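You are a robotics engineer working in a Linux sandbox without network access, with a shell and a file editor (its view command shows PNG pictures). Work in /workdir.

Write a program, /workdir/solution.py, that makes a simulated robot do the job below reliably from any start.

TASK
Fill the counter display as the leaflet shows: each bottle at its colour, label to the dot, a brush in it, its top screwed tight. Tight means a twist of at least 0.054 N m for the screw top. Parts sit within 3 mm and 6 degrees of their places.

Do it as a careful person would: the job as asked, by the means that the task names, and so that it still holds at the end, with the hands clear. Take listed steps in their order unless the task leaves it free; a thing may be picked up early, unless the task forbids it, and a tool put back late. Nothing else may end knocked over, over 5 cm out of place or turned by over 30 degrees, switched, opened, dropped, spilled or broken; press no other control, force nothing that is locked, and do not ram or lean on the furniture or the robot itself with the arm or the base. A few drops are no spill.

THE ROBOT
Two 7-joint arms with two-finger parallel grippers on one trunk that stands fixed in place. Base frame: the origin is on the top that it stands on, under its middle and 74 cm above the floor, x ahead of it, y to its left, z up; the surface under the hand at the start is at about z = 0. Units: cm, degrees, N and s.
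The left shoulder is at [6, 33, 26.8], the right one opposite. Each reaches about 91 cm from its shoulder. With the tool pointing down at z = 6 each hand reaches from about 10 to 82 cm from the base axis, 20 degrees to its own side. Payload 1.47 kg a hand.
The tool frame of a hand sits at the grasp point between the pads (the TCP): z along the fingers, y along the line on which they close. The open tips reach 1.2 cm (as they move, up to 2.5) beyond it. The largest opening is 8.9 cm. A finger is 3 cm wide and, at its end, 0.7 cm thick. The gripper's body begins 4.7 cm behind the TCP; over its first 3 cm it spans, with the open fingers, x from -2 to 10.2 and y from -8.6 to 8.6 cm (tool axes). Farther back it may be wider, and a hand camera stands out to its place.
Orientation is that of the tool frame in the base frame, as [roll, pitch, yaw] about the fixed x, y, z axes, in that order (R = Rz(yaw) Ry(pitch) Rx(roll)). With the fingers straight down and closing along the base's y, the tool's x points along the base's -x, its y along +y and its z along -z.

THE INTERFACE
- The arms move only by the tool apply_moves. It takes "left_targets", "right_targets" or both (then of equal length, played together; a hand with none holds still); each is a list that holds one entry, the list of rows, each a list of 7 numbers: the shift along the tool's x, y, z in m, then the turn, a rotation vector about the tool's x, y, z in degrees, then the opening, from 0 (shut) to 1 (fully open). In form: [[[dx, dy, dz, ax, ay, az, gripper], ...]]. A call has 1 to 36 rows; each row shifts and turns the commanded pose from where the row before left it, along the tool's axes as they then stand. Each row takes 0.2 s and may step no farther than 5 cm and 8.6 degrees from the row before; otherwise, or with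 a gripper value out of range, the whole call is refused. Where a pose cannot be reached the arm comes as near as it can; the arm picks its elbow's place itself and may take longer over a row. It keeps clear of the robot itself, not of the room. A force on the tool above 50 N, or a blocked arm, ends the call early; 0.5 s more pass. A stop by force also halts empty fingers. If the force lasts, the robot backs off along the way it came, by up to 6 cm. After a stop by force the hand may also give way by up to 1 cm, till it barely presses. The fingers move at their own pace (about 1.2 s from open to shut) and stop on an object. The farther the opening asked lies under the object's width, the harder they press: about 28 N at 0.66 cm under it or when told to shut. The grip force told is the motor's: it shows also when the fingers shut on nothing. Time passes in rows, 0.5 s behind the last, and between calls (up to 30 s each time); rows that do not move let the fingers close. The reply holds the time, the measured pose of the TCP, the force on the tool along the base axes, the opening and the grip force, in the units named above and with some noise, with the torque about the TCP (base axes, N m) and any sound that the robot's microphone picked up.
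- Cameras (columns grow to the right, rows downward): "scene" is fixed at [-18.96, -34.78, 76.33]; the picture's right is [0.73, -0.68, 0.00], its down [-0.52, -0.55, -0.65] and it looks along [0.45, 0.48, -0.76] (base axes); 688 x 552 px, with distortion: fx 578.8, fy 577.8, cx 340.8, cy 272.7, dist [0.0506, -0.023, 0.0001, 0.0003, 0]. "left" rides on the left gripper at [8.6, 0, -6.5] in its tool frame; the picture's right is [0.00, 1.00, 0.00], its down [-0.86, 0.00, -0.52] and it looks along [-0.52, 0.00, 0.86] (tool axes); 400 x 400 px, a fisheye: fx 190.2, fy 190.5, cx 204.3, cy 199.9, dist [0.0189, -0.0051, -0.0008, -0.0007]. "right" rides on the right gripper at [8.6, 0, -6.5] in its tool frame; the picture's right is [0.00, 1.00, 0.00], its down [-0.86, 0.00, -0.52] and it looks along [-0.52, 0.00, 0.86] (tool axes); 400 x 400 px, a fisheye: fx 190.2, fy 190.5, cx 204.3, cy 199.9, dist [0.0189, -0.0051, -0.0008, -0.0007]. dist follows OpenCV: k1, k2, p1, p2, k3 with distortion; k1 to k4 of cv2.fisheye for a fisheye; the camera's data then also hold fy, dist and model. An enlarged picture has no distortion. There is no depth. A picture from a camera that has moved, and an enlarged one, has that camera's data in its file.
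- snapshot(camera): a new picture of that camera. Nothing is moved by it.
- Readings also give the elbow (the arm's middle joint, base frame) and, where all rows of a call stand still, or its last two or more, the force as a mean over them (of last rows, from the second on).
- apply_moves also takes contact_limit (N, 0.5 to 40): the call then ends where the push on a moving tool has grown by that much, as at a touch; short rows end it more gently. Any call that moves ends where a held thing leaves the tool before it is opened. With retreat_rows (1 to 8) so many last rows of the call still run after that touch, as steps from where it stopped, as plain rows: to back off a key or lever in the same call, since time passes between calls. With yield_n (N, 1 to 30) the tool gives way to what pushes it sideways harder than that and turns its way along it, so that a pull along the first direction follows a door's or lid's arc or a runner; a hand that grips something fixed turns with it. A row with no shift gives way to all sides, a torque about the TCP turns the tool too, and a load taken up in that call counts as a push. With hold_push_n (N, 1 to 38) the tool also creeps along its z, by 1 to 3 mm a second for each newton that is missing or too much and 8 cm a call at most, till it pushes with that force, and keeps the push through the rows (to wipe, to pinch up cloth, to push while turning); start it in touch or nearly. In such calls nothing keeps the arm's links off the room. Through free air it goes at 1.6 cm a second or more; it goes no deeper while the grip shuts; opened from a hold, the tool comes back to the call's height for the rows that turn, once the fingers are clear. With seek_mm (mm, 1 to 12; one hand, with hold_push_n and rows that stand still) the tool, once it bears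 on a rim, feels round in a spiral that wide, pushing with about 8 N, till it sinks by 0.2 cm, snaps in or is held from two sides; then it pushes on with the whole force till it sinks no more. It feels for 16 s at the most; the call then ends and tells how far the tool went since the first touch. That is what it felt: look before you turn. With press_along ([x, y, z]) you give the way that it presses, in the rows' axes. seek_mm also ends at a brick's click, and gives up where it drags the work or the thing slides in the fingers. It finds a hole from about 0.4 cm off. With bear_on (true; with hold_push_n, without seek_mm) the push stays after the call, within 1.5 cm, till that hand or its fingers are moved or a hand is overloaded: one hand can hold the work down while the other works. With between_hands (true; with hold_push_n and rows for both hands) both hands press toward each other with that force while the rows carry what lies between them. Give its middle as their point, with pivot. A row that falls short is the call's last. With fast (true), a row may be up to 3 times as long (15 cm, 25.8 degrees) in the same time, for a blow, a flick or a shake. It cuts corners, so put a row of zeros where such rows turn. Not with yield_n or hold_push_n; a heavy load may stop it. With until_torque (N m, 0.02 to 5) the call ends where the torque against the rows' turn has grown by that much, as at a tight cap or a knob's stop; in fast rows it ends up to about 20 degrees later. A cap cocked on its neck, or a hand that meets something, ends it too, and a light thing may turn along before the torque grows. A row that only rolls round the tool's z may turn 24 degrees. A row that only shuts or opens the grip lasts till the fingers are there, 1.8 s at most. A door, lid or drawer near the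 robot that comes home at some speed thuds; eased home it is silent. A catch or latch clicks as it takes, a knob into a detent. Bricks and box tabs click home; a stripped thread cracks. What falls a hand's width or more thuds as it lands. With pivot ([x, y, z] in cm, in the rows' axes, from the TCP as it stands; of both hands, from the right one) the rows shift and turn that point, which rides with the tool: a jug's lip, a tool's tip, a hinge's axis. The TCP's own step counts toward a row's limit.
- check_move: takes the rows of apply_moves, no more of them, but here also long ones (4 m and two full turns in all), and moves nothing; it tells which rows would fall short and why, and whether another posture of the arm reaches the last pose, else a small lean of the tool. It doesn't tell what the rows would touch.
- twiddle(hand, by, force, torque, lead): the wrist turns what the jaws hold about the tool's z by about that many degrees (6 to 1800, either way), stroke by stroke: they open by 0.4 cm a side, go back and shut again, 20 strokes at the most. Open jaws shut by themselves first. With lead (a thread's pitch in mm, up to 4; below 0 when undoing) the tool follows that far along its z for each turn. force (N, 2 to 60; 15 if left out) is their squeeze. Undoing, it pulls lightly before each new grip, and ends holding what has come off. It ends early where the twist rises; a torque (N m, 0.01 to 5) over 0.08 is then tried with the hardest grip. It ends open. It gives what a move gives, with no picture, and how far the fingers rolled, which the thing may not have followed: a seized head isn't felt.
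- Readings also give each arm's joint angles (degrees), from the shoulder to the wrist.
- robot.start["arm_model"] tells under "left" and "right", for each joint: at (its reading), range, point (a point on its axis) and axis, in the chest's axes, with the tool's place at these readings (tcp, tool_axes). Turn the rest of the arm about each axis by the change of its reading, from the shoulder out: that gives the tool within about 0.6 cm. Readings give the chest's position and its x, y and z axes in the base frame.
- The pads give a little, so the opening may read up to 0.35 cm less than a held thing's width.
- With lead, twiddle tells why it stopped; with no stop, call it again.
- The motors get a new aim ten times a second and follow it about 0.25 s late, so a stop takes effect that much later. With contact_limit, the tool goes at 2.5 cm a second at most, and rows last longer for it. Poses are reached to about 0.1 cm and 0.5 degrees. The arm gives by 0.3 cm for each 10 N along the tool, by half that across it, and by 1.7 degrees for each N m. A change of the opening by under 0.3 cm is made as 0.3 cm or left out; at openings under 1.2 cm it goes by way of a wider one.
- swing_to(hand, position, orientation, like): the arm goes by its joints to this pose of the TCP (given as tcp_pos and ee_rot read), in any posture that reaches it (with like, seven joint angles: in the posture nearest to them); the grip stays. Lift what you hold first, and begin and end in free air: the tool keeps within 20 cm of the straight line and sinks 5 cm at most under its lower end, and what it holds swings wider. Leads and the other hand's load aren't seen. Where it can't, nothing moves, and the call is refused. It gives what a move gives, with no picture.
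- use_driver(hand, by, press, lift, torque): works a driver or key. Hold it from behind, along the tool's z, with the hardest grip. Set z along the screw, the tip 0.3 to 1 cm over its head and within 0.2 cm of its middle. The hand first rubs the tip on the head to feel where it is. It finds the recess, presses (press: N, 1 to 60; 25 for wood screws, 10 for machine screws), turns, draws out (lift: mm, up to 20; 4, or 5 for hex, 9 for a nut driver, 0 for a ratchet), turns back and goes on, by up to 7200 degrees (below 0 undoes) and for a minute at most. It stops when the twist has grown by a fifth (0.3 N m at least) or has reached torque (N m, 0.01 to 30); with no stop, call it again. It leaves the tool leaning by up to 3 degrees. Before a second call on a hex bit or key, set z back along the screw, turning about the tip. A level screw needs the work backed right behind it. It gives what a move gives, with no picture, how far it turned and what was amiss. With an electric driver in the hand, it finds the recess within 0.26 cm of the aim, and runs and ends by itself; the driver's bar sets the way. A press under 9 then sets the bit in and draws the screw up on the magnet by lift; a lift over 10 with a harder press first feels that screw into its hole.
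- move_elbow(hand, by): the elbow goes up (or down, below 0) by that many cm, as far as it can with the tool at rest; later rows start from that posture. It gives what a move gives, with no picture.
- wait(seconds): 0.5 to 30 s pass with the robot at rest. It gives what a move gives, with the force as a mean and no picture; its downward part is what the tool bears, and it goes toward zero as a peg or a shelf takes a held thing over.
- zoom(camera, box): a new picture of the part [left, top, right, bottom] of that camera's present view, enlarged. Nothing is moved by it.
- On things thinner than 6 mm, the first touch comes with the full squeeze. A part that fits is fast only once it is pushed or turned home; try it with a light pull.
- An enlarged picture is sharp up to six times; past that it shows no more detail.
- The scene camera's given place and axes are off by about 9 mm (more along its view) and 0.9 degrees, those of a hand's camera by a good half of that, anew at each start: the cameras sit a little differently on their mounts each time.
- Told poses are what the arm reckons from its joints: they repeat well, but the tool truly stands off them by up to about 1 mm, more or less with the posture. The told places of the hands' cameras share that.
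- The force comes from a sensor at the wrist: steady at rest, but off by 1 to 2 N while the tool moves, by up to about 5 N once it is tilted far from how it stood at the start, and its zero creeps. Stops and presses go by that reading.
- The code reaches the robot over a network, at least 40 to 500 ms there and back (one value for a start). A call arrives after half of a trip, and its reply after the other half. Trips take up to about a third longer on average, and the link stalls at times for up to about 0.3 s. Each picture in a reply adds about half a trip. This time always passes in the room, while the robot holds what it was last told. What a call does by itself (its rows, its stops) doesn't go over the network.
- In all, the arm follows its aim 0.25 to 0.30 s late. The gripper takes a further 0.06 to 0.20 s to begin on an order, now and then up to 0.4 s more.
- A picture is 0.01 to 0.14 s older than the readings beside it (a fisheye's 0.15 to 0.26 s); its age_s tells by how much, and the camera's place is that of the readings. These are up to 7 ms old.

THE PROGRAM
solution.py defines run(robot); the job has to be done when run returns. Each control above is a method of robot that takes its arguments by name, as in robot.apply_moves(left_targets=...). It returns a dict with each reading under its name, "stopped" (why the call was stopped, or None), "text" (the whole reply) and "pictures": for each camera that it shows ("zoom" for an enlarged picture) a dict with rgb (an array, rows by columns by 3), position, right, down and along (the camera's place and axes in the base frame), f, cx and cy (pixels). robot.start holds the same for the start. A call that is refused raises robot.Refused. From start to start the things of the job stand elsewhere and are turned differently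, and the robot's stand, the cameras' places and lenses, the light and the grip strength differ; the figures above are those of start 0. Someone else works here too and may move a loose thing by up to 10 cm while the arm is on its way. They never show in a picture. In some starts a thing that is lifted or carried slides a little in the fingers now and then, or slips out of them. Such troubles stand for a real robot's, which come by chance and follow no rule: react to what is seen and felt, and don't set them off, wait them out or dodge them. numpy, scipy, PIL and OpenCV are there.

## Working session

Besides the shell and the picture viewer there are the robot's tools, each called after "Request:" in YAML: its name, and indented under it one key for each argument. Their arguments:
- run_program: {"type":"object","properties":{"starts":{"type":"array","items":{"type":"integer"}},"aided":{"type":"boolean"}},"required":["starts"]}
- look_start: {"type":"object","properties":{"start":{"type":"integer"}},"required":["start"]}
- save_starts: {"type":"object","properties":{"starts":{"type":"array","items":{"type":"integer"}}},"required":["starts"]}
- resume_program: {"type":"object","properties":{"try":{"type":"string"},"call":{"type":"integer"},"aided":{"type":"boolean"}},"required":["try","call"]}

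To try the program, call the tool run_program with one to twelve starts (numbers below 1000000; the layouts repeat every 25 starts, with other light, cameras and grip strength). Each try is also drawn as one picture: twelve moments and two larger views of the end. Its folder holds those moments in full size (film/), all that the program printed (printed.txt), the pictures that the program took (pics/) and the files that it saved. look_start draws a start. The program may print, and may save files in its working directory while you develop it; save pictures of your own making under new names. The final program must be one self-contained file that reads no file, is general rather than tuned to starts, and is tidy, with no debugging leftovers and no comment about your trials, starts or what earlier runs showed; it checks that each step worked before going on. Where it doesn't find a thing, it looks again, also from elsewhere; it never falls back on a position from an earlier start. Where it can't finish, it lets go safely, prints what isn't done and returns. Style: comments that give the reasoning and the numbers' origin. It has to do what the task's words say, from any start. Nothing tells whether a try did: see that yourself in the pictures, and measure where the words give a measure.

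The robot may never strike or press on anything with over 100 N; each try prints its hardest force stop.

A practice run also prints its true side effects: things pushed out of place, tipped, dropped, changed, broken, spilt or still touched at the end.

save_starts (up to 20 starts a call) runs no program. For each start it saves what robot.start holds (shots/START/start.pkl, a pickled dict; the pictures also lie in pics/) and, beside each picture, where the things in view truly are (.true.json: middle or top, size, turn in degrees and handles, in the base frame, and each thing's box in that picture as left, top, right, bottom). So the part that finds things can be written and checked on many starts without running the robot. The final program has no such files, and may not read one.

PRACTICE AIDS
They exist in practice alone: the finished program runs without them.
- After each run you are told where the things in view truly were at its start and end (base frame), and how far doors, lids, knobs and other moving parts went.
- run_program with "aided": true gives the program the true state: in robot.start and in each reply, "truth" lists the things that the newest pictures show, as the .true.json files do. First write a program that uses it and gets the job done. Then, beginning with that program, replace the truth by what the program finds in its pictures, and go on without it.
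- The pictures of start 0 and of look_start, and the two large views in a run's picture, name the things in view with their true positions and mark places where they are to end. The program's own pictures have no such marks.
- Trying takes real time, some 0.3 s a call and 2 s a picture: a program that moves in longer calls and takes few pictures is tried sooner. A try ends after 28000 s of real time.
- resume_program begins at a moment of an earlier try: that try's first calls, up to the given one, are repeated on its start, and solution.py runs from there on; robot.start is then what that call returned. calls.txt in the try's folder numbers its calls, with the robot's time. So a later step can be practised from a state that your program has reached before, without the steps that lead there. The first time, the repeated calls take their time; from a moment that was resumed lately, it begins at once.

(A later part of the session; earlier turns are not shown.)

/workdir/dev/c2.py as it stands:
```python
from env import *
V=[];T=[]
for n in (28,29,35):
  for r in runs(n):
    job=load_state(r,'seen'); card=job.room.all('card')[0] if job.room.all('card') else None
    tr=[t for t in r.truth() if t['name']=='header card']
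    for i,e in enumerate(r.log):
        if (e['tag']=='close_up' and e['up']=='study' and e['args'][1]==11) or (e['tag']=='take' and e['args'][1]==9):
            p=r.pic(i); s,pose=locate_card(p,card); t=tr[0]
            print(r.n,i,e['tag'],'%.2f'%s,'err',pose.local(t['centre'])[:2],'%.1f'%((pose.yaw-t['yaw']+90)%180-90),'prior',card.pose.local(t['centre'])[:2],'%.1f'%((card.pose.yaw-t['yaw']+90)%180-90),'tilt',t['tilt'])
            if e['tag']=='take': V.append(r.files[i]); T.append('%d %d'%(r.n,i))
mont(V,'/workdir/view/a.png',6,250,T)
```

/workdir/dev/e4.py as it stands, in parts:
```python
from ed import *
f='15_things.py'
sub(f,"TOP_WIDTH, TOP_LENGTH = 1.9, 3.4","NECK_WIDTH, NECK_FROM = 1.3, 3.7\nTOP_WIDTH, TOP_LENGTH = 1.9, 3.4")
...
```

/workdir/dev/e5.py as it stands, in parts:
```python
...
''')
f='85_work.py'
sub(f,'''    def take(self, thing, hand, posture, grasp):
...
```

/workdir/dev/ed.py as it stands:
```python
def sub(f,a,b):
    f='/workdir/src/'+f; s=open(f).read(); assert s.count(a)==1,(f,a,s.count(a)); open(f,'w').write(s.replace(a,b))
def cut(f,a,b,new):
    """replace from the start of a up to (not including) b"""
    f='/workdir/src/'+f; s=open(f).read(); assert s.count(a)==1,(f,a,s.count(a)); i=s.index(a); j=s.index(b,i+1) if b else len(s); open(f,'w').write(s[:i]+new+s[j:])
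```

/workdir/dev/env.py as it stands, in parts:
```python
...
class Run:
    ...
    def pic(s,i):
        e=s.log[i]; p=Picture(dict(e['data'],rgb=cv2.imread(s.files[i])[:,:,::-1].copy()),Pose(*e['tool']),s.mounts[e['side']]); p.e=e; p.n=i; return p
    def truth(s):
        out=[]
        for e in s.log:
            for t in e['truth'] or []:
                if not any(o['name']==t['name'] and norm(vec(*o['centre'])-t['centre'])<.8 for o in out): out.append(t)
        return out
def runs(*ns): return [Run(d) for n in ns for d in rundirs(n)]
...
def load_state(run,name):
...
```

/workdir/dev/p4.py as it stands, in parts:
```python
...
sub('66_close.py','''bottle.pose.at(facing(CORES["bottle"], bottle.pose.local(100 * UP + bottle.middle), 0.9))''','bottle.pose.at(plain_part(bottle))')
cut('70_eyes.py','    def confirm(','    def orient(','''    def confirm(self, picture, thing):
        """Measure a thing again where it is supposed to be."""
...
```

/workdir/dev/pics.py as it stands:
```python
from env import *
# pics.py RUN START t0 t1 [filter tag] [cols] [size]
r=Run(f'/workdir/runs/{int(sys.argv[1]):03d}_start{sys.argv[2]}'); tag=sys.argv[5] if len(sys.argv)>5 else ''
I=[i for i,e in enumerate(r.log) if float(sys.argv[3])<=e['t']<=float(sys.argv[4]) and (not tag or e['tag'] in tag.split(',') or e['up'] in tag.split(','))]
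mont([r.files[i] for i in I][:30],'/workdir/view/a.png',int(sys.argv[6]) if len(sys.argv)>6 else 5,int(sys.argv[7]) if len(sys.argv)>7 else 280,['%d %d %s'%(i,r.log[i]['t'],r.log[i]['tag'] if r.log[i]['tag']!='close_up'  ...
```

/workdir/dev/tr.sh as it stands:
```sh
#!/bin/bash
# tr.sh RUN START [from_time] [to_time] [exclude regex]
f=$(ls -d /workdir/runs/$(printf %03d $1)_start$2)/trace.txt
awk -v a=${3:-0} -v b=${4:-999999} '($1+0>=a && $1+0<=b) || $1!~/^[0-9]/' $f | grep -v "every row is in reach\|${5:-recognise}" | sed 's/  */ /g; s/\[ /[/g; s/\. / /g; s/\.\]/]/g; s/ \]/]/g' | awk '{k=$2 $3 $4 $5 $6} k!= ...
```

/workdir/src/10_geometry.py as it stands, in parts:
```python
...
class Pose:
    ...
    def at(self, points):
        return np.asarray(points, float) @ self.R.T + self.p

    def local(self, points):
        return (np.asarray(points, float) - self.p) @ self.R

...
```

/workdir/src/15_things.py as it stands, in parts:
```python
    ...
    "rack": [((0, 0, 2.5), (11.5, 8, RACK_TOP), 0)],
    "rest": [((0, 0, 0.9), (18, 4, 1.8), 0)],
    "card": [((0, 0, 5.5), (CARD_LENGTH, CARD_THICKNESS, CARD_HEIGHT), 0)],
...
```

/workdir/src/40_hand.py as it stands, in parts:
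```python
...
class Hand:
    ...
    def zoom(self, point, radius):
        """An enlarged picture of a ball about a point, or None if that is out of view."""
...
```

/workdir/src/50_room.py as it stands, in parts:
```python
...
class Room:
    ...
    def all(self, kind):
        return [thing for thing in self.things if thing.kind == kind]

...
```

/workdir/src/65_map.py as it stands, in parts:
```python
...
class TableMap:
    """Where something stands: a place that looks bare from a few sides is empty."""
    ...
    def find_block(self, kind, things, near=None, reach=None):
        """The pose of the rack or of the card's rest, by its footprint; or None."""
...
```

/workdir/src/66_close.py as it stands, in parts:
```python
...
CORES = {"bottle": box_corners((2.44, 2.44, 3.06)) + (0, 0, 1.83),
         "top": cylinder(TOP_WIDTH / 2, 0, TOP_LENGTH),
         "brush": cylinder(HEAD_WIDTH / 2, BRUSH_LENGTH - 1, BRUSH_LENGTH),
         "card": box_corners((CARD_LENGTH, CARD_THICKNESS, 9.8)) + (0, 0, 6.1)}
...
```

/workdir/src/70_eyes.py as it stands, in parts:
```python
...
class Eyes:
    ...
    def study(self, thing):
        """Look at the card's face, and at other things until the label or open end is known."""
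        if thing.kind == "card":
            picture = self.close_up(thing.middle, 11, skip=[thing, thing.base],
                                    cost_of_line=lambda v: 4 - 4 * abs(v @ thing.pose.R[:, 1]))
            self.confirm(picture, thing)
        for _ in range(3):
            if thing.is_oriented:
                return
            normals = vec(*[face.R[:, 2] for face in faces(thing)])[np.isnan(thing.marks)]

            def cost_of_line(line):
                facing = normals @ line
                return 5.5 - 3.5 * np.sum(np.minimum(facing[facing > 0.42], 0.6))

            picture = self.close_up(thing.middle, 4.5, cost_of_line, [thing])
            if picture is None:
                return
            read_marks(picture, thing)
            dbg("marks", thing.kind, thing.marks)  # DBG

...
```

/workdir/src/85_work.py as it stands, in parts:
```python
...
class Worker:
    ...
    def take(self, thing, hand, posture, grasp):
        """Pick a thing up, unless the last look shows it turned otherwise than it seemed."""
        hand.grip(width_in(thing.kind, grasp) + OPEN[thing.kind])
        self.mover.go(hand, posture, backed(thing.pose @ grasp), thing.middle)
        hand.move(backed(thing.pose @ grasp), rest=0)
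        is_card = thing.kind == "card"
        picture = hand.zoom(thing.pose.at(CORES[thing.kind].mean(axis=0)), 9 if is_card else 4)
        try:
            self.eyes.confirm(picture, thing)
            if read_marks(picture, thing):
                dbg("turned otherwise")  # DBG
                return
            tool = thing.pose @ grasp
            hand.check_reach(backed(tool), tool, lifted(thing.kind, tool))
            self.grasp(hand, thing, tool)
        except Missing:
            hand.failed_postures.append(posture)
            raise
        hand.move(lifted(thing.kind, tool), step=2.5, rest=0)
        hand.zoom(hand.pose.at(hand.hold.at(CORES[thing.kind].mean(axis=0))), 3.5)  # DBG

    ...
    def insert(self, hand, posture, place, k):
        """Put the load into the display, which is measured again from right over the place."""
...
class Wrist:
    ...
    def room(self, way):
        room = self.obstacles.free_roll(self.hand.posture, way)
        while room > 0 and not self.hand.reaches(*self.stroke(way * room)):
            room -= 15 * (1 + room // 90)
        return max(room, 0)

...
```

View /workdir/view/a.png

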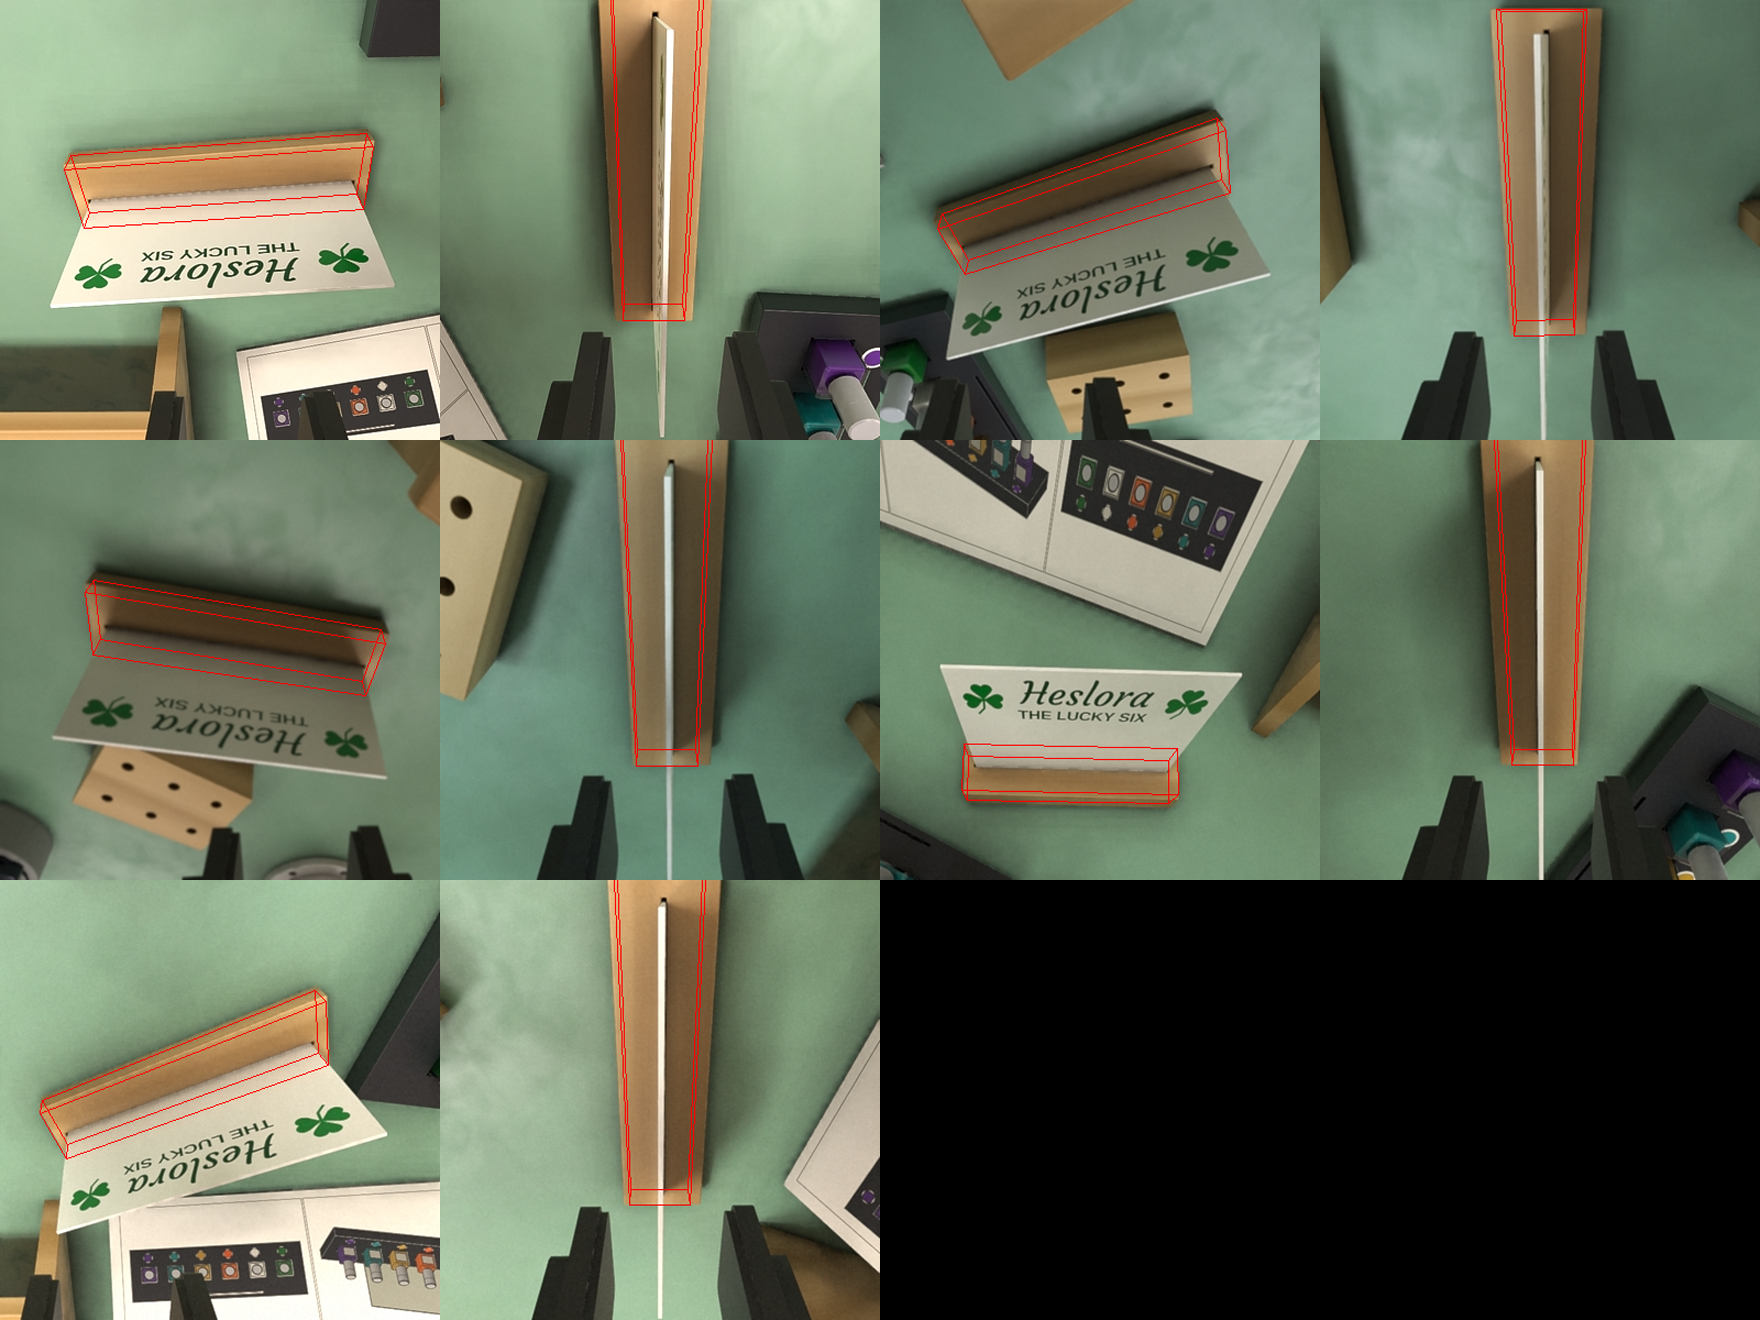

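```bash
cd /workdir/dev; python3 - <<'EOF'
from ed import *
sub('15_things.py','(18, 4, 1.8)','(18, 5, 1.8)')
EOF
python3 c2.py | awk '{print}' | cut -c1-60 | sed 's/  */ /g' | paste - - ; cat > c4.py <<'EOF'
from env import *
for r in runs(35)+runs(29)[:4]:
    job=load_state(r,'seen'); t1=[float(l.split()[0]) for l in open(r.d+'/trace.txt') if ' block rest' in l][0]
    pics=[r.pic(i) for i,e in enumerate(r.log) if e['t']<=t1+1 and e['tag']!='close_up' and e['data'].get('model')=='fisheye']
    table=TableMap(pics); S=[]
    global dbg
    def dbg(*a): S.append(a)
    pose=table.find_block('rest',job.room.all('display')+job.room.all('rack')); t=[t for t in r.truth() if t['name']=='header card'][0]
    print(r.n,'%.2f'%S[0][2],pose and pose.local(t['centre'])[:2],pose and (pose.yaw-t['yaw']+90)%180-90,[l.split()[3] for l in open(r.d+'/trace.txt') if ' block rest' in l][0])
EOF
sed -i 's/    global dbg//; s/    def dbg(\*a): S.append(a)/    import env; env.dbg=lambda *a: S.append(a)/' c4.py; python3 c4.py
```

```text
102 155 close_up 1.00 err [ 0.02 -0.22] 0.2 prior [ 0.09 -0.	102 156 take 1.00 err [-0.06 -0.1 ] 0.3 prior [ 0.09 -0.41] 
103 174 close_up 1.00 err [ 0.01 -0.28] 0.3 prior [ 0.03 -0.	103 175 take 1.00 err [-0.1 -0.16] 0.4 prior [ 0.03 -0.18] 
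106 178 close_up 1.00 err [ 0.02 -0.38] 0.5 prior [ 0.02 -0.	106 179 take 1.00 err [-0.06 -0.25] 0.4 prior [ 0.02 -0.52] 
112 156 close_up 1.00 err [ 0.02 -0.29] -0.1 prior [0.22 0.0	112 157 take 1.00 err [-0.1 -0.15] 0.1 prior [0.22 0.02] -1
114 185 close_up 1.00 err [ 0.08 -0.16] -0.3 prior [-0.06 -0	114 186 take 1.00 err [-0.04 -0.03] -0.3 prior [-0.06 -0.31]
117 175 close_up 1.00 err [ 0.07 -0.21] 0.4 prior [-0.08 -0.	117 176 take 1.00 err [-0.04 -0.07] 0.3 prior [-0.08 -0.02] 
119 168 close_up 1.00 err [ 0.03 -0.28] 0.2 prior [ 0.11 -0.	119 169 take 1.00 err [-0.08 -0.23] 0.2 prior [ 0.11 -0.21] 
120 174 close_up 1.00 err [ 0.06 -0.29] 0.2 prior [ 0.01 -0.	120 175 take 1.00 err [-0.02 -0.14] 0.2 prior [ 0.01 -0.15] 
121 188 close_up 1.00 err [ 0.03 -0.31] 0.5 prior [ 0.07 -0.	121 189 take 1.00 err [ 0.09 -0.23] 0.3 prior [ 0.07 -0.04] 
122 192 close_up 1.00 err [ 0.08 -0.18] 0.1 prior [ 0.13 -0.	122 193 take 1.00 err [ 0.1 -0.22] 0.1 prior [ 0.13 -0.28] 
130 183 close_up 0.89 err [-0.03 -0.2 ] 0.5 prior [-0.03 -0.	130 184 take 1.00 err [ 0.13 -0.29] 0.2 prior [-0.03 -0.06] 
133 174 close_up 1.00 err [ 0.09 -0.29] 0.1 prior [-0. -0.	133 175 take 1.00 err [ 0. -0.14] 0.1 prior [-0. -0.17] 
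134 172 close_up 1.00 err [-0.03 -0.05] 0.2 prior [-0.13 -0.	134 178 close_up 1.00 err [-0.04 -0.06] 0.2 prior [-0.13 -0.
134 184 close_up 1.00 err [-0.03 -0.07] 0.2 prior [-0.13 -0.	136 173 close_up 1.00 err [-0.03 -0.26] -0.4 prior [ 0.08 -0
136 174 take 1.00 err [-0.13 -0.23] -0.4 prior [ 0.08 -0.13]	140 163 close_up 1.00 err [ 0.01 -0.29] -0.2 prior [-0.03 -0
140 169 close_up 1.00 err [ 0.03 -0.27] -0.2 prior [-0.03 -0	140 175 close_up 1.00 err [ 0.05 -0.27] -0.2 prior [-0.03 -0
141 169 close_up 1.00 err [ 0.16 -0.19] -0.1 prior [ 0.02 -0	141 170 take 1.00 err [-0. -0.1] -0.0 prior [ 0.02 -0.02] -
143 197 close_up 1.00 err [ 0.08 -0.41] -0.3 prior [ 0.19 -0	143 198 take 1.00 err [ 0. -0.24] -0.3 prior [ 0.19 -0.32]
148 173 close_up 1.00 err [ 0.07 -0.25] -0.0 prior [ 0.16 -0	148 174 take 1.00 err [ 0.13 -0.18] -0.1 prior [ 0.16 -0.21]
149 170 close_up 1.00 err [ 0.12 -0.34] 0.4 prior [ 0.23 -0.	149 176 close_up 1.00 err [ 0.15 -0.34] 0.5 prior [ 0.23 -0.
149 182 close_up 1.00 err [ 0.13 -0.31] 0.4 prior [ 0.23 -0.	
126 0.94 [ 0.14 -0.39] -1.0 0.76
130 0.93 [-0.15 -0.37] 1.0 0.75
132 0.96 [-0.08 -0.35] -1.0 0.81
133 0.95 [-0.01 -0.17] 1.0 0.81
134 0.97 [-0.13 -0.18] 1.0 0.83
136 0.94 [-0.08 -0.42] -1.0 0.79
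138 0.95 [ 0.36 -0.26] 0.0 0.75
140 0.93 [-0.03 -0.41] 0.0 0.75
141 0.95 [ 0.3 -0.2] 0.0 0.76
143 0.96 [ 0.19 -0.32] -1.0000000000000142 0.81
148 0.97 [ 0.16 -0.21] 0.0 0.77
149 0.94 [ 0.23 -0.42] 1.0 0.75
112 0.96 [0.22 0.01] 1.0 0.78
113 0.94 [ 0.03 -0.25] 0.0 0.74
114 0.96 [-0.14  0.01] 0.0 0.8
115 0.94 [ 0.33 -0.12] 0.0 0.75
```

```bash
cd /workdir; python3 - <<'EOF'
import sys; sys.path.insert(0,'dev')
from ed import *
f='70_eyes.py'
cut(f,'''        """Look at the card's face, and at''','        for _ in range(3):','''        """Look at a thing until its label or its open end is known."""\n''')
sub('85_work.py','''        is_card = thing.kind == "card"
        picture = hand.zoom(thing.pose.at(CORES[thing.kind].mean(axis=0)), 9 if is_card else 4)
''','''        picture = (hand.zoom(thing.base.middle, 10) if thing.kind == "card"
                   else hand.zoom(thing.pose.at(CORES[thing.kind].mean(axis=0)), 4))
''')
EOF
W=170 dev/tr.sh 35 138 250 720 | head -70
```

```text
272 found bottle [12.9 40.95 1.85] 1.0 (array([0 , -0.05, 0.65]), 80.0, 0)
280 marks bottle [nan 0.15 nan nan]
283 marks bottle [1.94 0.15 nan nan]
283 plan stand 2.3
283 TAKE bottle 0 [12.9 40.95 1.85] left lean 38.0 [-34 -18 4 155 -5 80 -8]
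288 confirm bottle 0.44 [0.78 -0.11 0] 3.87 0.52
294 gripped bottle left 0.35 [-0 0.02 -0.12]
297 TROUBLE a bottle isn't where it was
302 found bottle [12.76 40.94 1.85] 1.0 (array([0.04, -0.04, 0.65]), 80.0, 0)
308 marks bottle [nan 0.15 nan nan]
312 marks bottle [nan 0.15 0.15 nan]
316 marks bottle [1.81 0.15 0.15 nan]
316 plan stand 3.8
316 TAKE bottle 4 [15.72 34.88 1.85] left lean 38.0 [14 -15 -20 157 -6 76 3]
321 confirm bottle 0.47 [1.2 0.01 0] 1.1 0.43
327 gripped bottle left 2.81 [-0.05 -0.01 -0.05]
328 PUT stand 2.3 [37 3 0] [75 -6 -41 150 67 29 65]
340 set down bottle -0.03 [1.4 0.4 -1.7]
343 plan home 2.3
343 TAKE bottle 4 [37 3 1.85] left lean 0.03 [44 3 0 135 -0 42 -136]
354 confirm bottle 0.75 [0.17 -0.02 0] 0.12 0.88
360 gripped bottle left 2.81 [0.04 -0.03 -0.03]
361 PUT home 2.3 [23.85 -8.07 1.2] [66 4 0 131 -0 45 71]
369 dots [3, 5] [-0.08 -0.09 0] 0.03
376 feel bottle 0.91
378 pressed 0.52 [-2.3 4.4 9.3]
381 TEXT apply_moves ['the left tool went since the first touch: [-0.04, 0.16, -0.87]', 'stopped in row 8 (left hand): it sank and bears again, or is held from two sides;
381 sought -0.34 [0.3 -0.3 0.2]
386 DONE bottle 1 (array([-0.05, 0.03, 0.65]), -85.0, 0)
388 marks bottle [nan nan nan 0.07]
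392 marks bottle [2.09 nan nan 0.07]
392 plan home 2.3
392 TAKE bottle 1 [9.57 -12.67 1.85] left lean 0.03 [86 7 -0 129 0 44 74]
397 confirm bottle 0.82 [0.09 -0.08 0] 0.25 0.88
403 gripped bottle left 2.81 [0.04 -0.05 0.04]
404 PUT home 2.3 [22.63 6.81 1.2] [58 -22 0 158 0 44 153]
408 dots [0, 1] [-0.02 0 0] 0.0
415 feel bottle 0.87
417 pressed -0.31 [-1.6 2 6.2]
423 DONE bottle 2 (array([-0.03, 0.01, 0.65]), -85.0, 0)
427 marks bottle [nan 0.1 nan nan]
430 marks bottle [nan nan 0.1 0.1]
444 marks bottle [nan 0.08 0.1 0.1]
444 plan stand 2.3
444 TAKE bottle 2 [14.47 27.65 1.85] right lean 15.0 [76 26 -1 101 19 49 103]
456 confirm bottle 0.61 [-0.04 -0.02 0] 0.98 0.77
461 gripped bottle right 1.25 [0.02 0.01 0.06]
462 PUT stand 2.3 [37 3 0] [54 13 2 116 -16 59 -54]
475 set down bottle 0.0 [-0.9 0.5 0.7]
478 plan home 2.3
478 TAKE bottle 2 [37 3 1.85] right lean 0.03 [49 10 -0 125 0 45 -131]
484 confirm bottle 0.8 [-0.07 -0.03 0] 0.4 0.88
490 gripped bottle right 2.81 [-0.06 0.03 -0.01]
491 PUT home 2.3 [23.07 1.81 1.2] [64 -6 -0 143 -0 43 -31]
496 dots [1, 2] [0.06 0.04 0] -0.03
503 feel bottle 0.0
506 DONE bottle 3 (array([-0.03, -0.07, 0.65]), -85.0, 0)
512 marks bottle [nan nan nan 0.32]
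519 marks bottle [nan nan 0.32 0.3]
530 marks bottle [nan 0.32 0.3 0.15]
530 plan home 2.3
530 TAKE bottle 3 [21.14 33.45 1.85] left lean 15.0 [-1 -39 3 169 0 65 -8]
534 confirm bottle 0.86 [-0.01 -0.07 0] 0.07 0.72
540 gripped bottle left 2.81 [-0.02 0.01 0.01]
541 PUT home 2.3 [23.46 -3.11 1.2] [25 2 32 133 15 54 52]
545 dots [3, 0, 5] [-0.03 -0 0] 0.06
552 feel bottle 0.81
554 pressed -0.28 [-1.3 2.2 7]
560 DONE bottle 4 (array([0.03, -0.06, 0.65]), -85.0, 0)
566 marks bottle [nan 0.09 nan nan]
```

```bash
cd /workdir; W=170 dev/tr.sh 35 138 566 900 | head -50; cd dev; python3 pics.py 35 138 283 640 take,carry,confirm,examine 5 330
```

```text
566 marks bottle [nan 0.09 nan nan]
574 marks bottle [nan 0.09 0.08 nan]
586 marks bottle [nan 0.1 0.09 0.08]
586 plan home 2.3
586 TAKE bottle 5 [25.23 -36.4 1.85] right lean 15.0 [11 -41 -1 171 -15 59 132]
592 confirm bottle 0.93 [-0.1 0 0] 0.03 0.98
598 gripped bottle right 2.81 [-0.03 -0.04 -0.01]
599 PUT home 2.3 [24.36 -13.1 1.2] [48 -19 -8 153 7 58 -149]
600 TEXT apply_moves ['stopped in row 1 (right hand): the held thing left the tool; the commanded pose is now the measured one']
600 TROUBLE a bottle isn't where it was
608 found bottle [24.18 -33.84 1.85] 1.0 (array([-0.88, 0.24, -0.45]), 159.0, 90)
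611 marks bottle [nan nan 0.19 0.1]
615 marks bottle [0.79 0.19 0.1 nan]
628 plan home 2.3
628 TAKE bottle 5 [24.18 -33.84 1.85] left lean 0.03 [75 54 -0 55 0 71 -36]
636 confirm bottle 0.5 [-0.21 -0.39 0] 0.2 0.88
636 TROUBLE a bottle isn't where it was
643 found bottle [23.81 -33.78 1.4] 0.0 (array([-0.51, 0.18, -0]), 159.0, 90)
646 marks bottle [nan nan 0.15 0.19]
658 marks bottle [2.41 0.15 0.19 nan]
674 TROUBLE a bottle isn't where it was
685 found bottle [23.84 -33.71 1.4] 0.0 (array([-0.54, 0.11, -0]), 159.0, 90)
689 marks bottle [nan nan 0.24 0.2]
693 marks bottle [2.4 0.24 0.2 nan]
710 TROUBLE a bottle isn't where it was
721 found bottle [23.84 -33.72 1.4] 0.0 (array([-0.54, 0.12, -0]), 159.0, 90)
735 marks bottle [nan 0.19 nan nan]
741 marks bottle [2.01 0.19 nan nan]
741 plan stand 3.8
741 TAKE bottle 0 [12.76 40.94 1.85] left lean 15.0 [11 -84 -50 169 -41 103 38]
749 confirm bottle 0.53 [0.09 -0.03 0] 3.83 0.77
754 gripped bottle left 1.28 [0 -0.01 -0.05]
755 PUT stand 2.3 [37 3 0] [-22 3 59 131 16 50 71]
770 set down bottle -0.03 [0.3 -0.3 0.4]
774 plan home 2.3
774 TAKE bottle 0 [37 3 1.85] left lean 0.03 [44 3 -0 135 0 42 134]
779 confirm bottle 0.75 [0.04 -0.01 0] 0.13 0.88
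785 gripped bottle left 2.81 [0.01 -0.05 -0.01]
786 PUT home 2.3 [22.14 11.8 1.2] [53 -33 -0 165 0 48 -32]
792 dots [0, 1] [0.02 0.01 0] -0.02
798 feel bottle 0.91
800 pressed -0.32 [-3.9 5 12]
806 DONE bottle 5 (array([-0.03, -0.01, 0.65]), -85.0, 0)
811 marks bottle [nan nan 0.23 0.17]
822 marks bottle [2.26 0.23 0.17 nan]
839 TROUBLE a bottle isn't where it was
850 found bottle [23.84 -33.72 1.4] 0.0 (array([-0.54, 0.12, -0]), 159.0, 90)
853 marks bottle [nan nan 0.18 0.22]
858 marks bottle [2.24 0.18 0.22 nan]
874 TROUBLE a bottle isn't where it was
```

View /workdir/view/a.png

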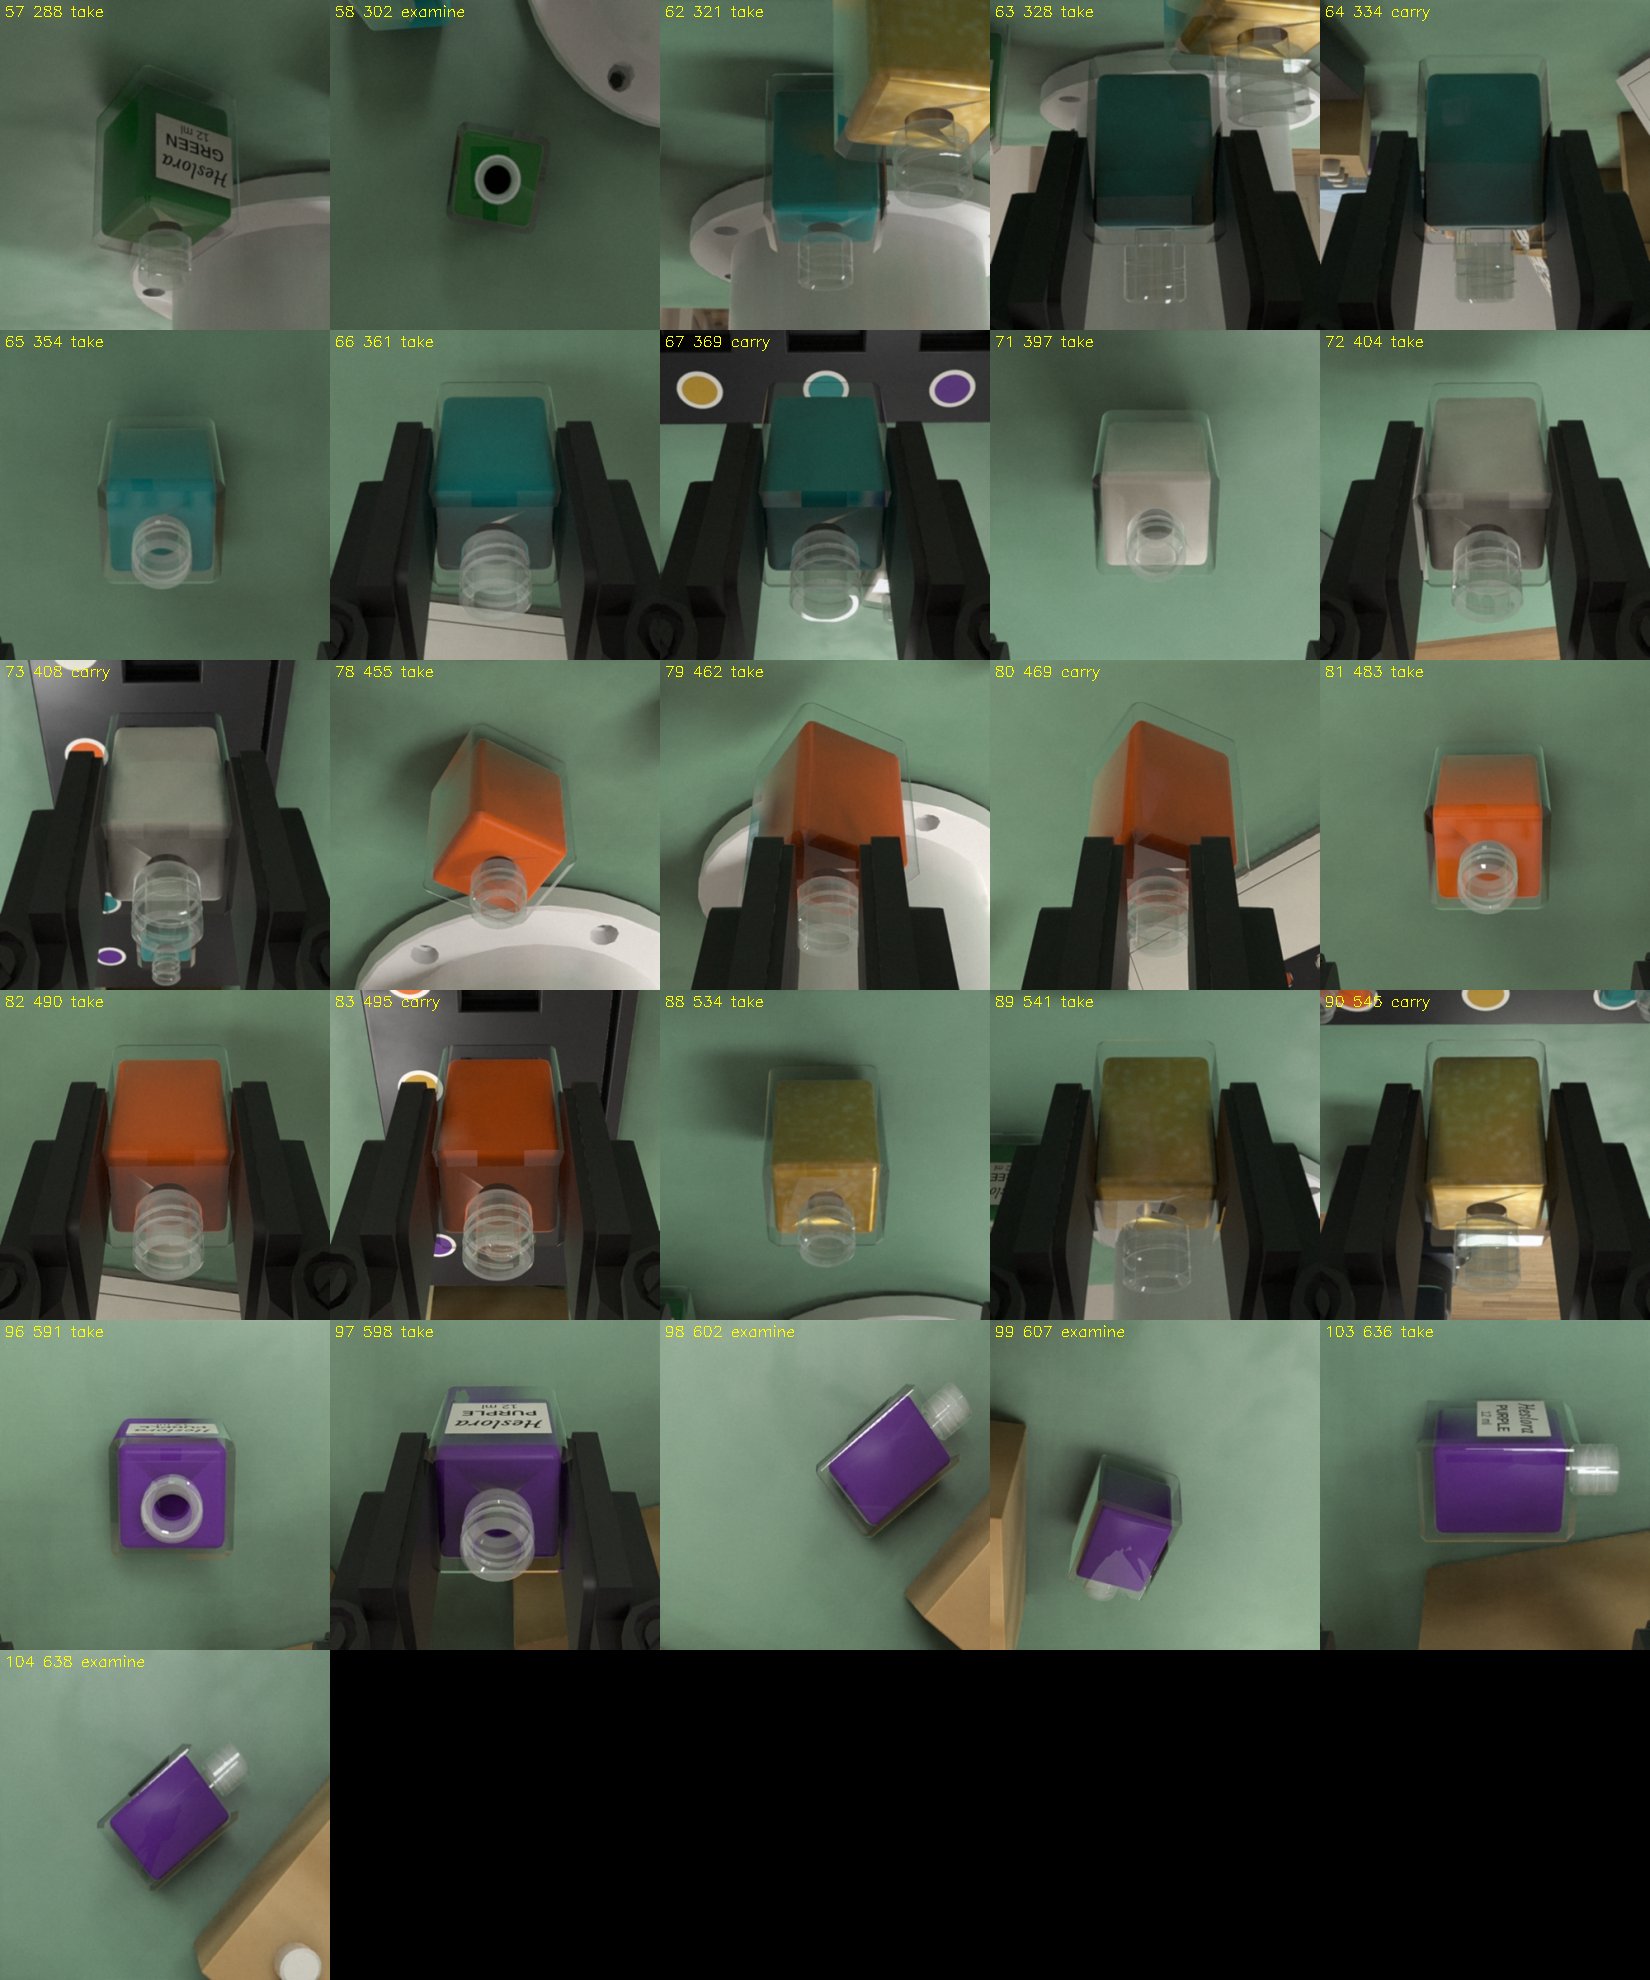

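```bash
cd /workdir; grep -c "left the tool" runs/*/trace.txt | grep -v ":0"; grep -l "slid\|slip" runs/*/trace.txt runs/*/printed.txt | head; echo; W=150 dev/tr.sh 35 132 240 1250 "recognise\|marks\|dots\|feel\|pressed\|sought\|TEXT apply" | head -90
```

```text
runs/024_start3/trace.txt:1
runs/026_start14/trace.txt:1
runs/026_start7/trace.txt:2
runs/028_start110/trace.txt:1
runs/029_start115/trace.txt:1
runs/035_start126/trace.txt:4
runs/035_start132/trace.txt:1
runs/035_start138/trace.txt:1
runs/035_start143/trace.txt:1

254 plan stand 2.3
254 TAKE bottle 2 [44.35 36.69 1.85] left lean 15.0 [21 -26 -30 161 -25 29 -161]
262 confirm bottle 0.53 [-0.05 0.13 0] 2.94 0.77
262 TROUBLE a bottle isn't where it was
268 found bottle [44.38 36.68 1.85] 1.0 (array([0.02, 0.02, 0.65]), 7.0, 0)
281 plan home 2.3
281 TAKE bottle 3 [19.59 47.5 1.85] left lean 15.0 [-27 -33 -5 166 -15 59 -32]
288 confirm bottle 0.89 [-0.1 0.01 0] 0.06 0.73
296 gripped bottle left 2.79 [-0 0.01 0.02]
297 PUT home 2.3 [19.18 5.71 1.2] [57 -16 -2 151 15 54 47]
321 DONE bottle 1 (array([0.03, -0.08, 0.65]), -88.0, 0)
326 plan stand 2.3
326 TAKE bottle 1 [5.31 -23.92 1.85] right lean 38.0 [74 -20 10 156 5 81 0]
349 confirm bottle 0.12 [0 -0.2 0] 0.0 0.55
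349 TROUBLE a bottle isn't where it was
370 found bottle [5.27 -23.9 1.85] 1.0 (array([-0.07, -0.1 , 0.65]), 110.0, 0)
401 plan home 2.3
401 TAKE bottle 5 [26.93 -32.87 1.85] left lean 0.03 [72 53 0 56 -0 70 -51]
406 confirm bottle 0.87 [0.04 -0.06 0] 0.13 0.88
413 gripped bottle left 2.79 [-0.02 -0.03 -0.01]
414 PUT home 2.3 [19.36 -4.21 1.2] [70 -5 0 141 0 44 -108]
434 DONE bottle 2 (array([-0.07, -0.14, 0.65]), -88.0, 0)
453 plan home 2.3
453 TAKE bottle 4 [26.52 55.52 1.85] left lean 0.03 [-48 -21 0 159 0 42 79]
458 confirm bottle 0.8 [-0 -0.02 0] 0.15 0.88
465 gripped bottle left 2.79 [0.01 0.01 -0.04]
467 PUT home 2.3 [19.33 0.84 1.2] [67 -14 0 151 0 43 159]
497 DONE bottle 3 (array([0.01, -0.11, 0.65]), -89.0, 0)
504 plan home 2.3
504 TAKE bottle 0 [15.03 57.71 1.85] left lean 15.0 [-59 -32 6 167 -16 47 106]
510 confirm bottle 0.84 [-0.04 0.03 0] 0.38 0.98
516 gripped bottle left 2.05 [-0.02 -0.02 0.01]
519 TROUBLE a bottle isn't where it was
548 spots [0.8 0.68 0.68 0.66 0.59 0.59 0.57 0.57 0.57 0.57 0.57 0.57 0.55 0.54 0.52 0.52 0.52 0.52]
553 found bottle [19.52 64.16 1.85] 1.0 (array([0.08, 0.14, 0.65]), -124.0, 0)
571 plan home 2.3
571 TAKE bottle 0 [19.52 64.16 1.85] left lean 15.0 [-69 -29 1 171 9 24 160]
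577 confirm bottle 0.77 [-0.01 0.07 0] 0.13 0.72
584 gripped bottle left 2.79 [0.03 0.01 0.03]
585 PUT home 2.3 [18.7 20.8 1.2] [53 -43 3 169 -7 67 -30]
608 DONE bottle 4 (array([0.13, -0.12, 0.65]), -89.0, 0)
634 plan stand 2.3
634 TAKE bottle 2 [44.38 36.68 1.85] left lean 15.0 [21 -26 -29 161 -25 29 -160]
643 confirm bottle 0.57 [-0.05 0.11 0] 1.61 0.77
650 gripped bottle left 1.28 [-0.03 -0.02 0.01]
652 PUT stand 2.3 [31 15 0] [42 -36 -1 168 -17 38 -126]
665 set down bottle -0.01 [0 -0.3 1.3]
668 plan home 2.3
668 TAKE bottle 2 [31 15 1.85] left lean 0.03 [36 -21 0 159 0 42 -54]
674 confirm bottle 0.87 [-0.06 -0.01 0] 0.17 0.88
681 gripped bottle left 2.79 [0.03 0.05 0.01]
682 PUT home 2.3 [18.97 10.83 1.2] [60 -36 -0 167 -0 49 -119]
700 DONE bottle 5 (array([-0.04, -0.12, 0.65]), -89.0, 0)
718 plan stand 2.3
718 TAKE bottle 1 [5.27 -23.9 1.85] right lean 38.0 [75 -20 10 156 5 81 0]
739 confirm bottle 0.11 [0 -0.2 0] 0.0 0.55
746 gripped bottle right 0.4 [0.01 0.04 -0.07]
749 TROUBLE a bottle isn't where it was
770 found bottle [5.36 -23.98 1.85] 1.0 (array([-0.06, -0.12, 0.65]), 109.0, 0)
786 plan stand 3.8
786 TAKE bottle 1 [5.36 -23.98 1.85] right lean 38.0 [115 -20 -21 156 -5 81 6]
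808 confirm bottle 0.11 [0 -0.2 0] 0.0 0.55
814 gripped bottle right 0.59 [-0.07 0.02 -0.1]
817 TROUBLE a bottle isn't where it was
825 found bottle [5.27 -24.04 1.85] 1.0 (array([0.03, -0.06, 0.65]), 110.0, 0)
844 plan stand 3.8
844 TAKE bottle 1 [5.27 -24.04 1.85] right lean 58.0 [25 15 58 141 -5 89 12]
868 confirm bottle 0.26 [-0.1 -0.82 0] 8.75 0.29
875 gripped bottle right 1.08 [-0.06 -0.04 -0.02]
876 TROUBLE a bottle isn't where it was
947 spots [0.98 0.78 0.76 0.72 0.71 0.63 0.54 0.53 0.49 0.43 0.41 0.39 0.36 0.3 0.28 0.19 0.19 0.19]
953 found bottle [5.28 -24.16 1.85] 1.0 (array([-0.08, -0.14, 0.65]), 137.0, 0)
968 plan stand inf
968 TAKE bottle 1 [5.28 -24.16 1.85] left lean 15.0 [74 14 14 121 8 33 142]
981 confirm bottle 0.22 [0.01 -0.14 0] 1.09 0.77
981 TEXT check_move ['left hand would fall short: row 4, 5 (row 4: the arm would meet the other arm; short by 1.7 cm and 0.0 degrees; no clear posture
981 TROUBLE the left arm would fall short from this posture
981 plan stand inf
981 TAKE bottle 1 [5.28 -24.16 1.85] right lean 38.0 [36 -35 57 156 20 86 -23]
1006 confirm bottle 0.1 [0 -0.2 0] 0.0 0.55
1006 TROUBLE a bottle isn't where it was
1076 spots [0.99 0.88 0.77 0.77 0.72 0.62 0.61 0.5 0.5 0.49 0.39 0.36 0.36 0.27 0.27 0.25 0.22 0.19]
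1089 found bottle [5.19 -24.33 1.85] 1.0 (array([0.01, 0.03, 0.65]), 137.0, 0)
1107 plan stand inf
1107 TAKE bottle 1 [5.19 -24.33 1.85] left lean 38.0 [5 46 84 138 -107 36 -103]
1123 confirm bottle 0.1 [0.13 -0.14 0] 4.26 0.53
1130 gripped bottle left 0.0 [-0.09 0.03 -0.09]
1133 TROUBLE a bottle isn't where it was
1143 found bottle [5.25 -24.25 1.85] 1.0 (array([-0.15, -0.15, 0.65]), 136.0, 0)
1155 plan stand inf
```

```bash
cd /workdir; W=150 dev/tr.sh 35 126 470 860 "recognise\|dots\|feel\|pressed\|sought\|TEXT apply" | head -50; echo; W=220 dev/tr.sh 35 130 425 480 | head -30
```

```text
481 marks bottle [1.71 nan 0.07 0.04]
481 plan home 2.3
481 TAKE bottle 0 [19.5 35.39 1.85] right lean 15.0 [71 54 2 58 14 69 86]
494 confirm bottle -0.0 [0 0.1 0] 0.0 0.73
494 TROUBLE a bottle isn't where it was
533 spots [0.89 0.76 0.76 0.76 0.74 0.74 0.71 0.66 0.63 0.62 0.53 0.53 0.4 0.4 0.38 0.37 0.36 0.34]
536 found bottle [16.45 42.72 1.85] 1.0 (array([-0.05, -0.02, 0.65]), 177.0, 0)
542 marks bottle [nan nan nan 0.13]
546 marks bottle [nan nan 0.15 0.13]
560 marks bottle [nan 0.16 0.15 0.13]
560 plan stand 2.3
560 TAKE bottle 0 [16.45 42.72 1.85] left lean 38.0 [-1 -24 4 161 -17 77 -22]
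576 confirm bottle 0.56 [0.64 -0.11 0] 32.41 0.54
581 gripped bottle left 0.0 [0.01 0.09 -0.1]
584 TROUBLE a bottle isn't where it was
591 found bottle [16.4 42.75 1.85] 1.0 (array([0 , 0.05, 0.65]), 177.0, 0)
597 marks bottle [nan 0.15 nan nan]
601 marks bottle [nan nan 0.15 0.15]
617 marks bottle [nan 0.14 0.15 0.15]
617 plan stand 2.3
617 TAKE bottle 0 [16.4 42.75 1.85] left lean 38.0 [-41 -22 35 156 -6 76 -27]
627 REFUSED swing_to it found no way there; nothing moved [-100.39 -84.9 0.52 81.54 -10.83 52.72 -153.21] [-147.1, -66.0, -19.2, 105.5, 30.3, 72.5, -1
639 confirm bottle 0.6 [0.55 -0.15 0] 8.21 0.54
645 gripped bottle left 0.41 [-0.05 0.01 -0.1]
647 TROUBLE a bottle isn't where it was
655 found bottle [16.27 42.7 1.85] 1.0 (array([-0.07, -0 , 0.65]), 176.0, 0)
662 marks bottle [nan 0.11 nan nan]
667 marks bottle [nan nan 0.14 0.11]
681 marks bottle [nan 0.15 0.14 0.11]
681 plan stand 2.3
681 TAKE bottle 0 [16.27 42.7 1.85] left lean 38.0 [-1 -24 4 161 -17 78 158]
696 confirm bottle 0.8 [0.01 0.01 0] 0.13 0.98
702 gripped bottle left 0.41 [-0.02 -0.02 -0.05]
704 TROUBLE a bottle isn't where it was
707 found bottle [16.06 42.81 1.85] 1.0 (array([0.04, -0.01, 0.65]), 175.0, 0)
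714 marks bottle [nan nan nan 0.13]
718 marks bottle [nan nan 0.13 0.13]
730 marks bottle [nan 0.12 0.13 0.13]
730 plan stand 2.3
730 TAKE bottle 0 [16.06 42.81 1.85] left lean 38.0 [-52 -28 47 157 0 76 146]
740 REFUSED swing_to it found no way there; nothing moved [-100.11 -74.86 36.04 40.49 -55.33 131.04 54.94] [-117.3, -57.3, 12.1, 63.9, -38.0, 125.4, 1
751 confirm bottle 0.76 [0.12 0 0] 0.92 0.98
757 gripped bottle left 0.53 [0.03 -0.08 -0.1]
759 TROUBLE a bottle isn't where it was
762 found bottle [16.02 42.75 1.85] 1.0 (array([-0.02, 0.05, 0.65]), 176.0, 0)
768 marks bottle [nan 0.13 nan nan]
773 marks bottle [nan nan 0.16 0.13]
786 marks bottle [nan 0.16 0.16 0.13]
786 plan stand 2.3
786 TAKE bottle 0 [16.02 42.75 1.85] right lean 38.0 [48 64 42 56 -0 58 101]

434 confirm bottle 0.77 [-0.14 0.1 0] 0.28 0.88
441 gripped bottle right 2.79 [0.01 -0.08 -0.01]
443 PUT home 2.3 [9.47 13.78 1.2] [86 8 -0 126 0 46 -113]
449 TROUBLE there is no free way for the right arm
449 PUT stand 2.3 [19 3 0] [28 -8 43 145 8 41 -146]
449 PUT stand 2.3 [28 6 0] [105 8 -45 131 8 44 -125]
```

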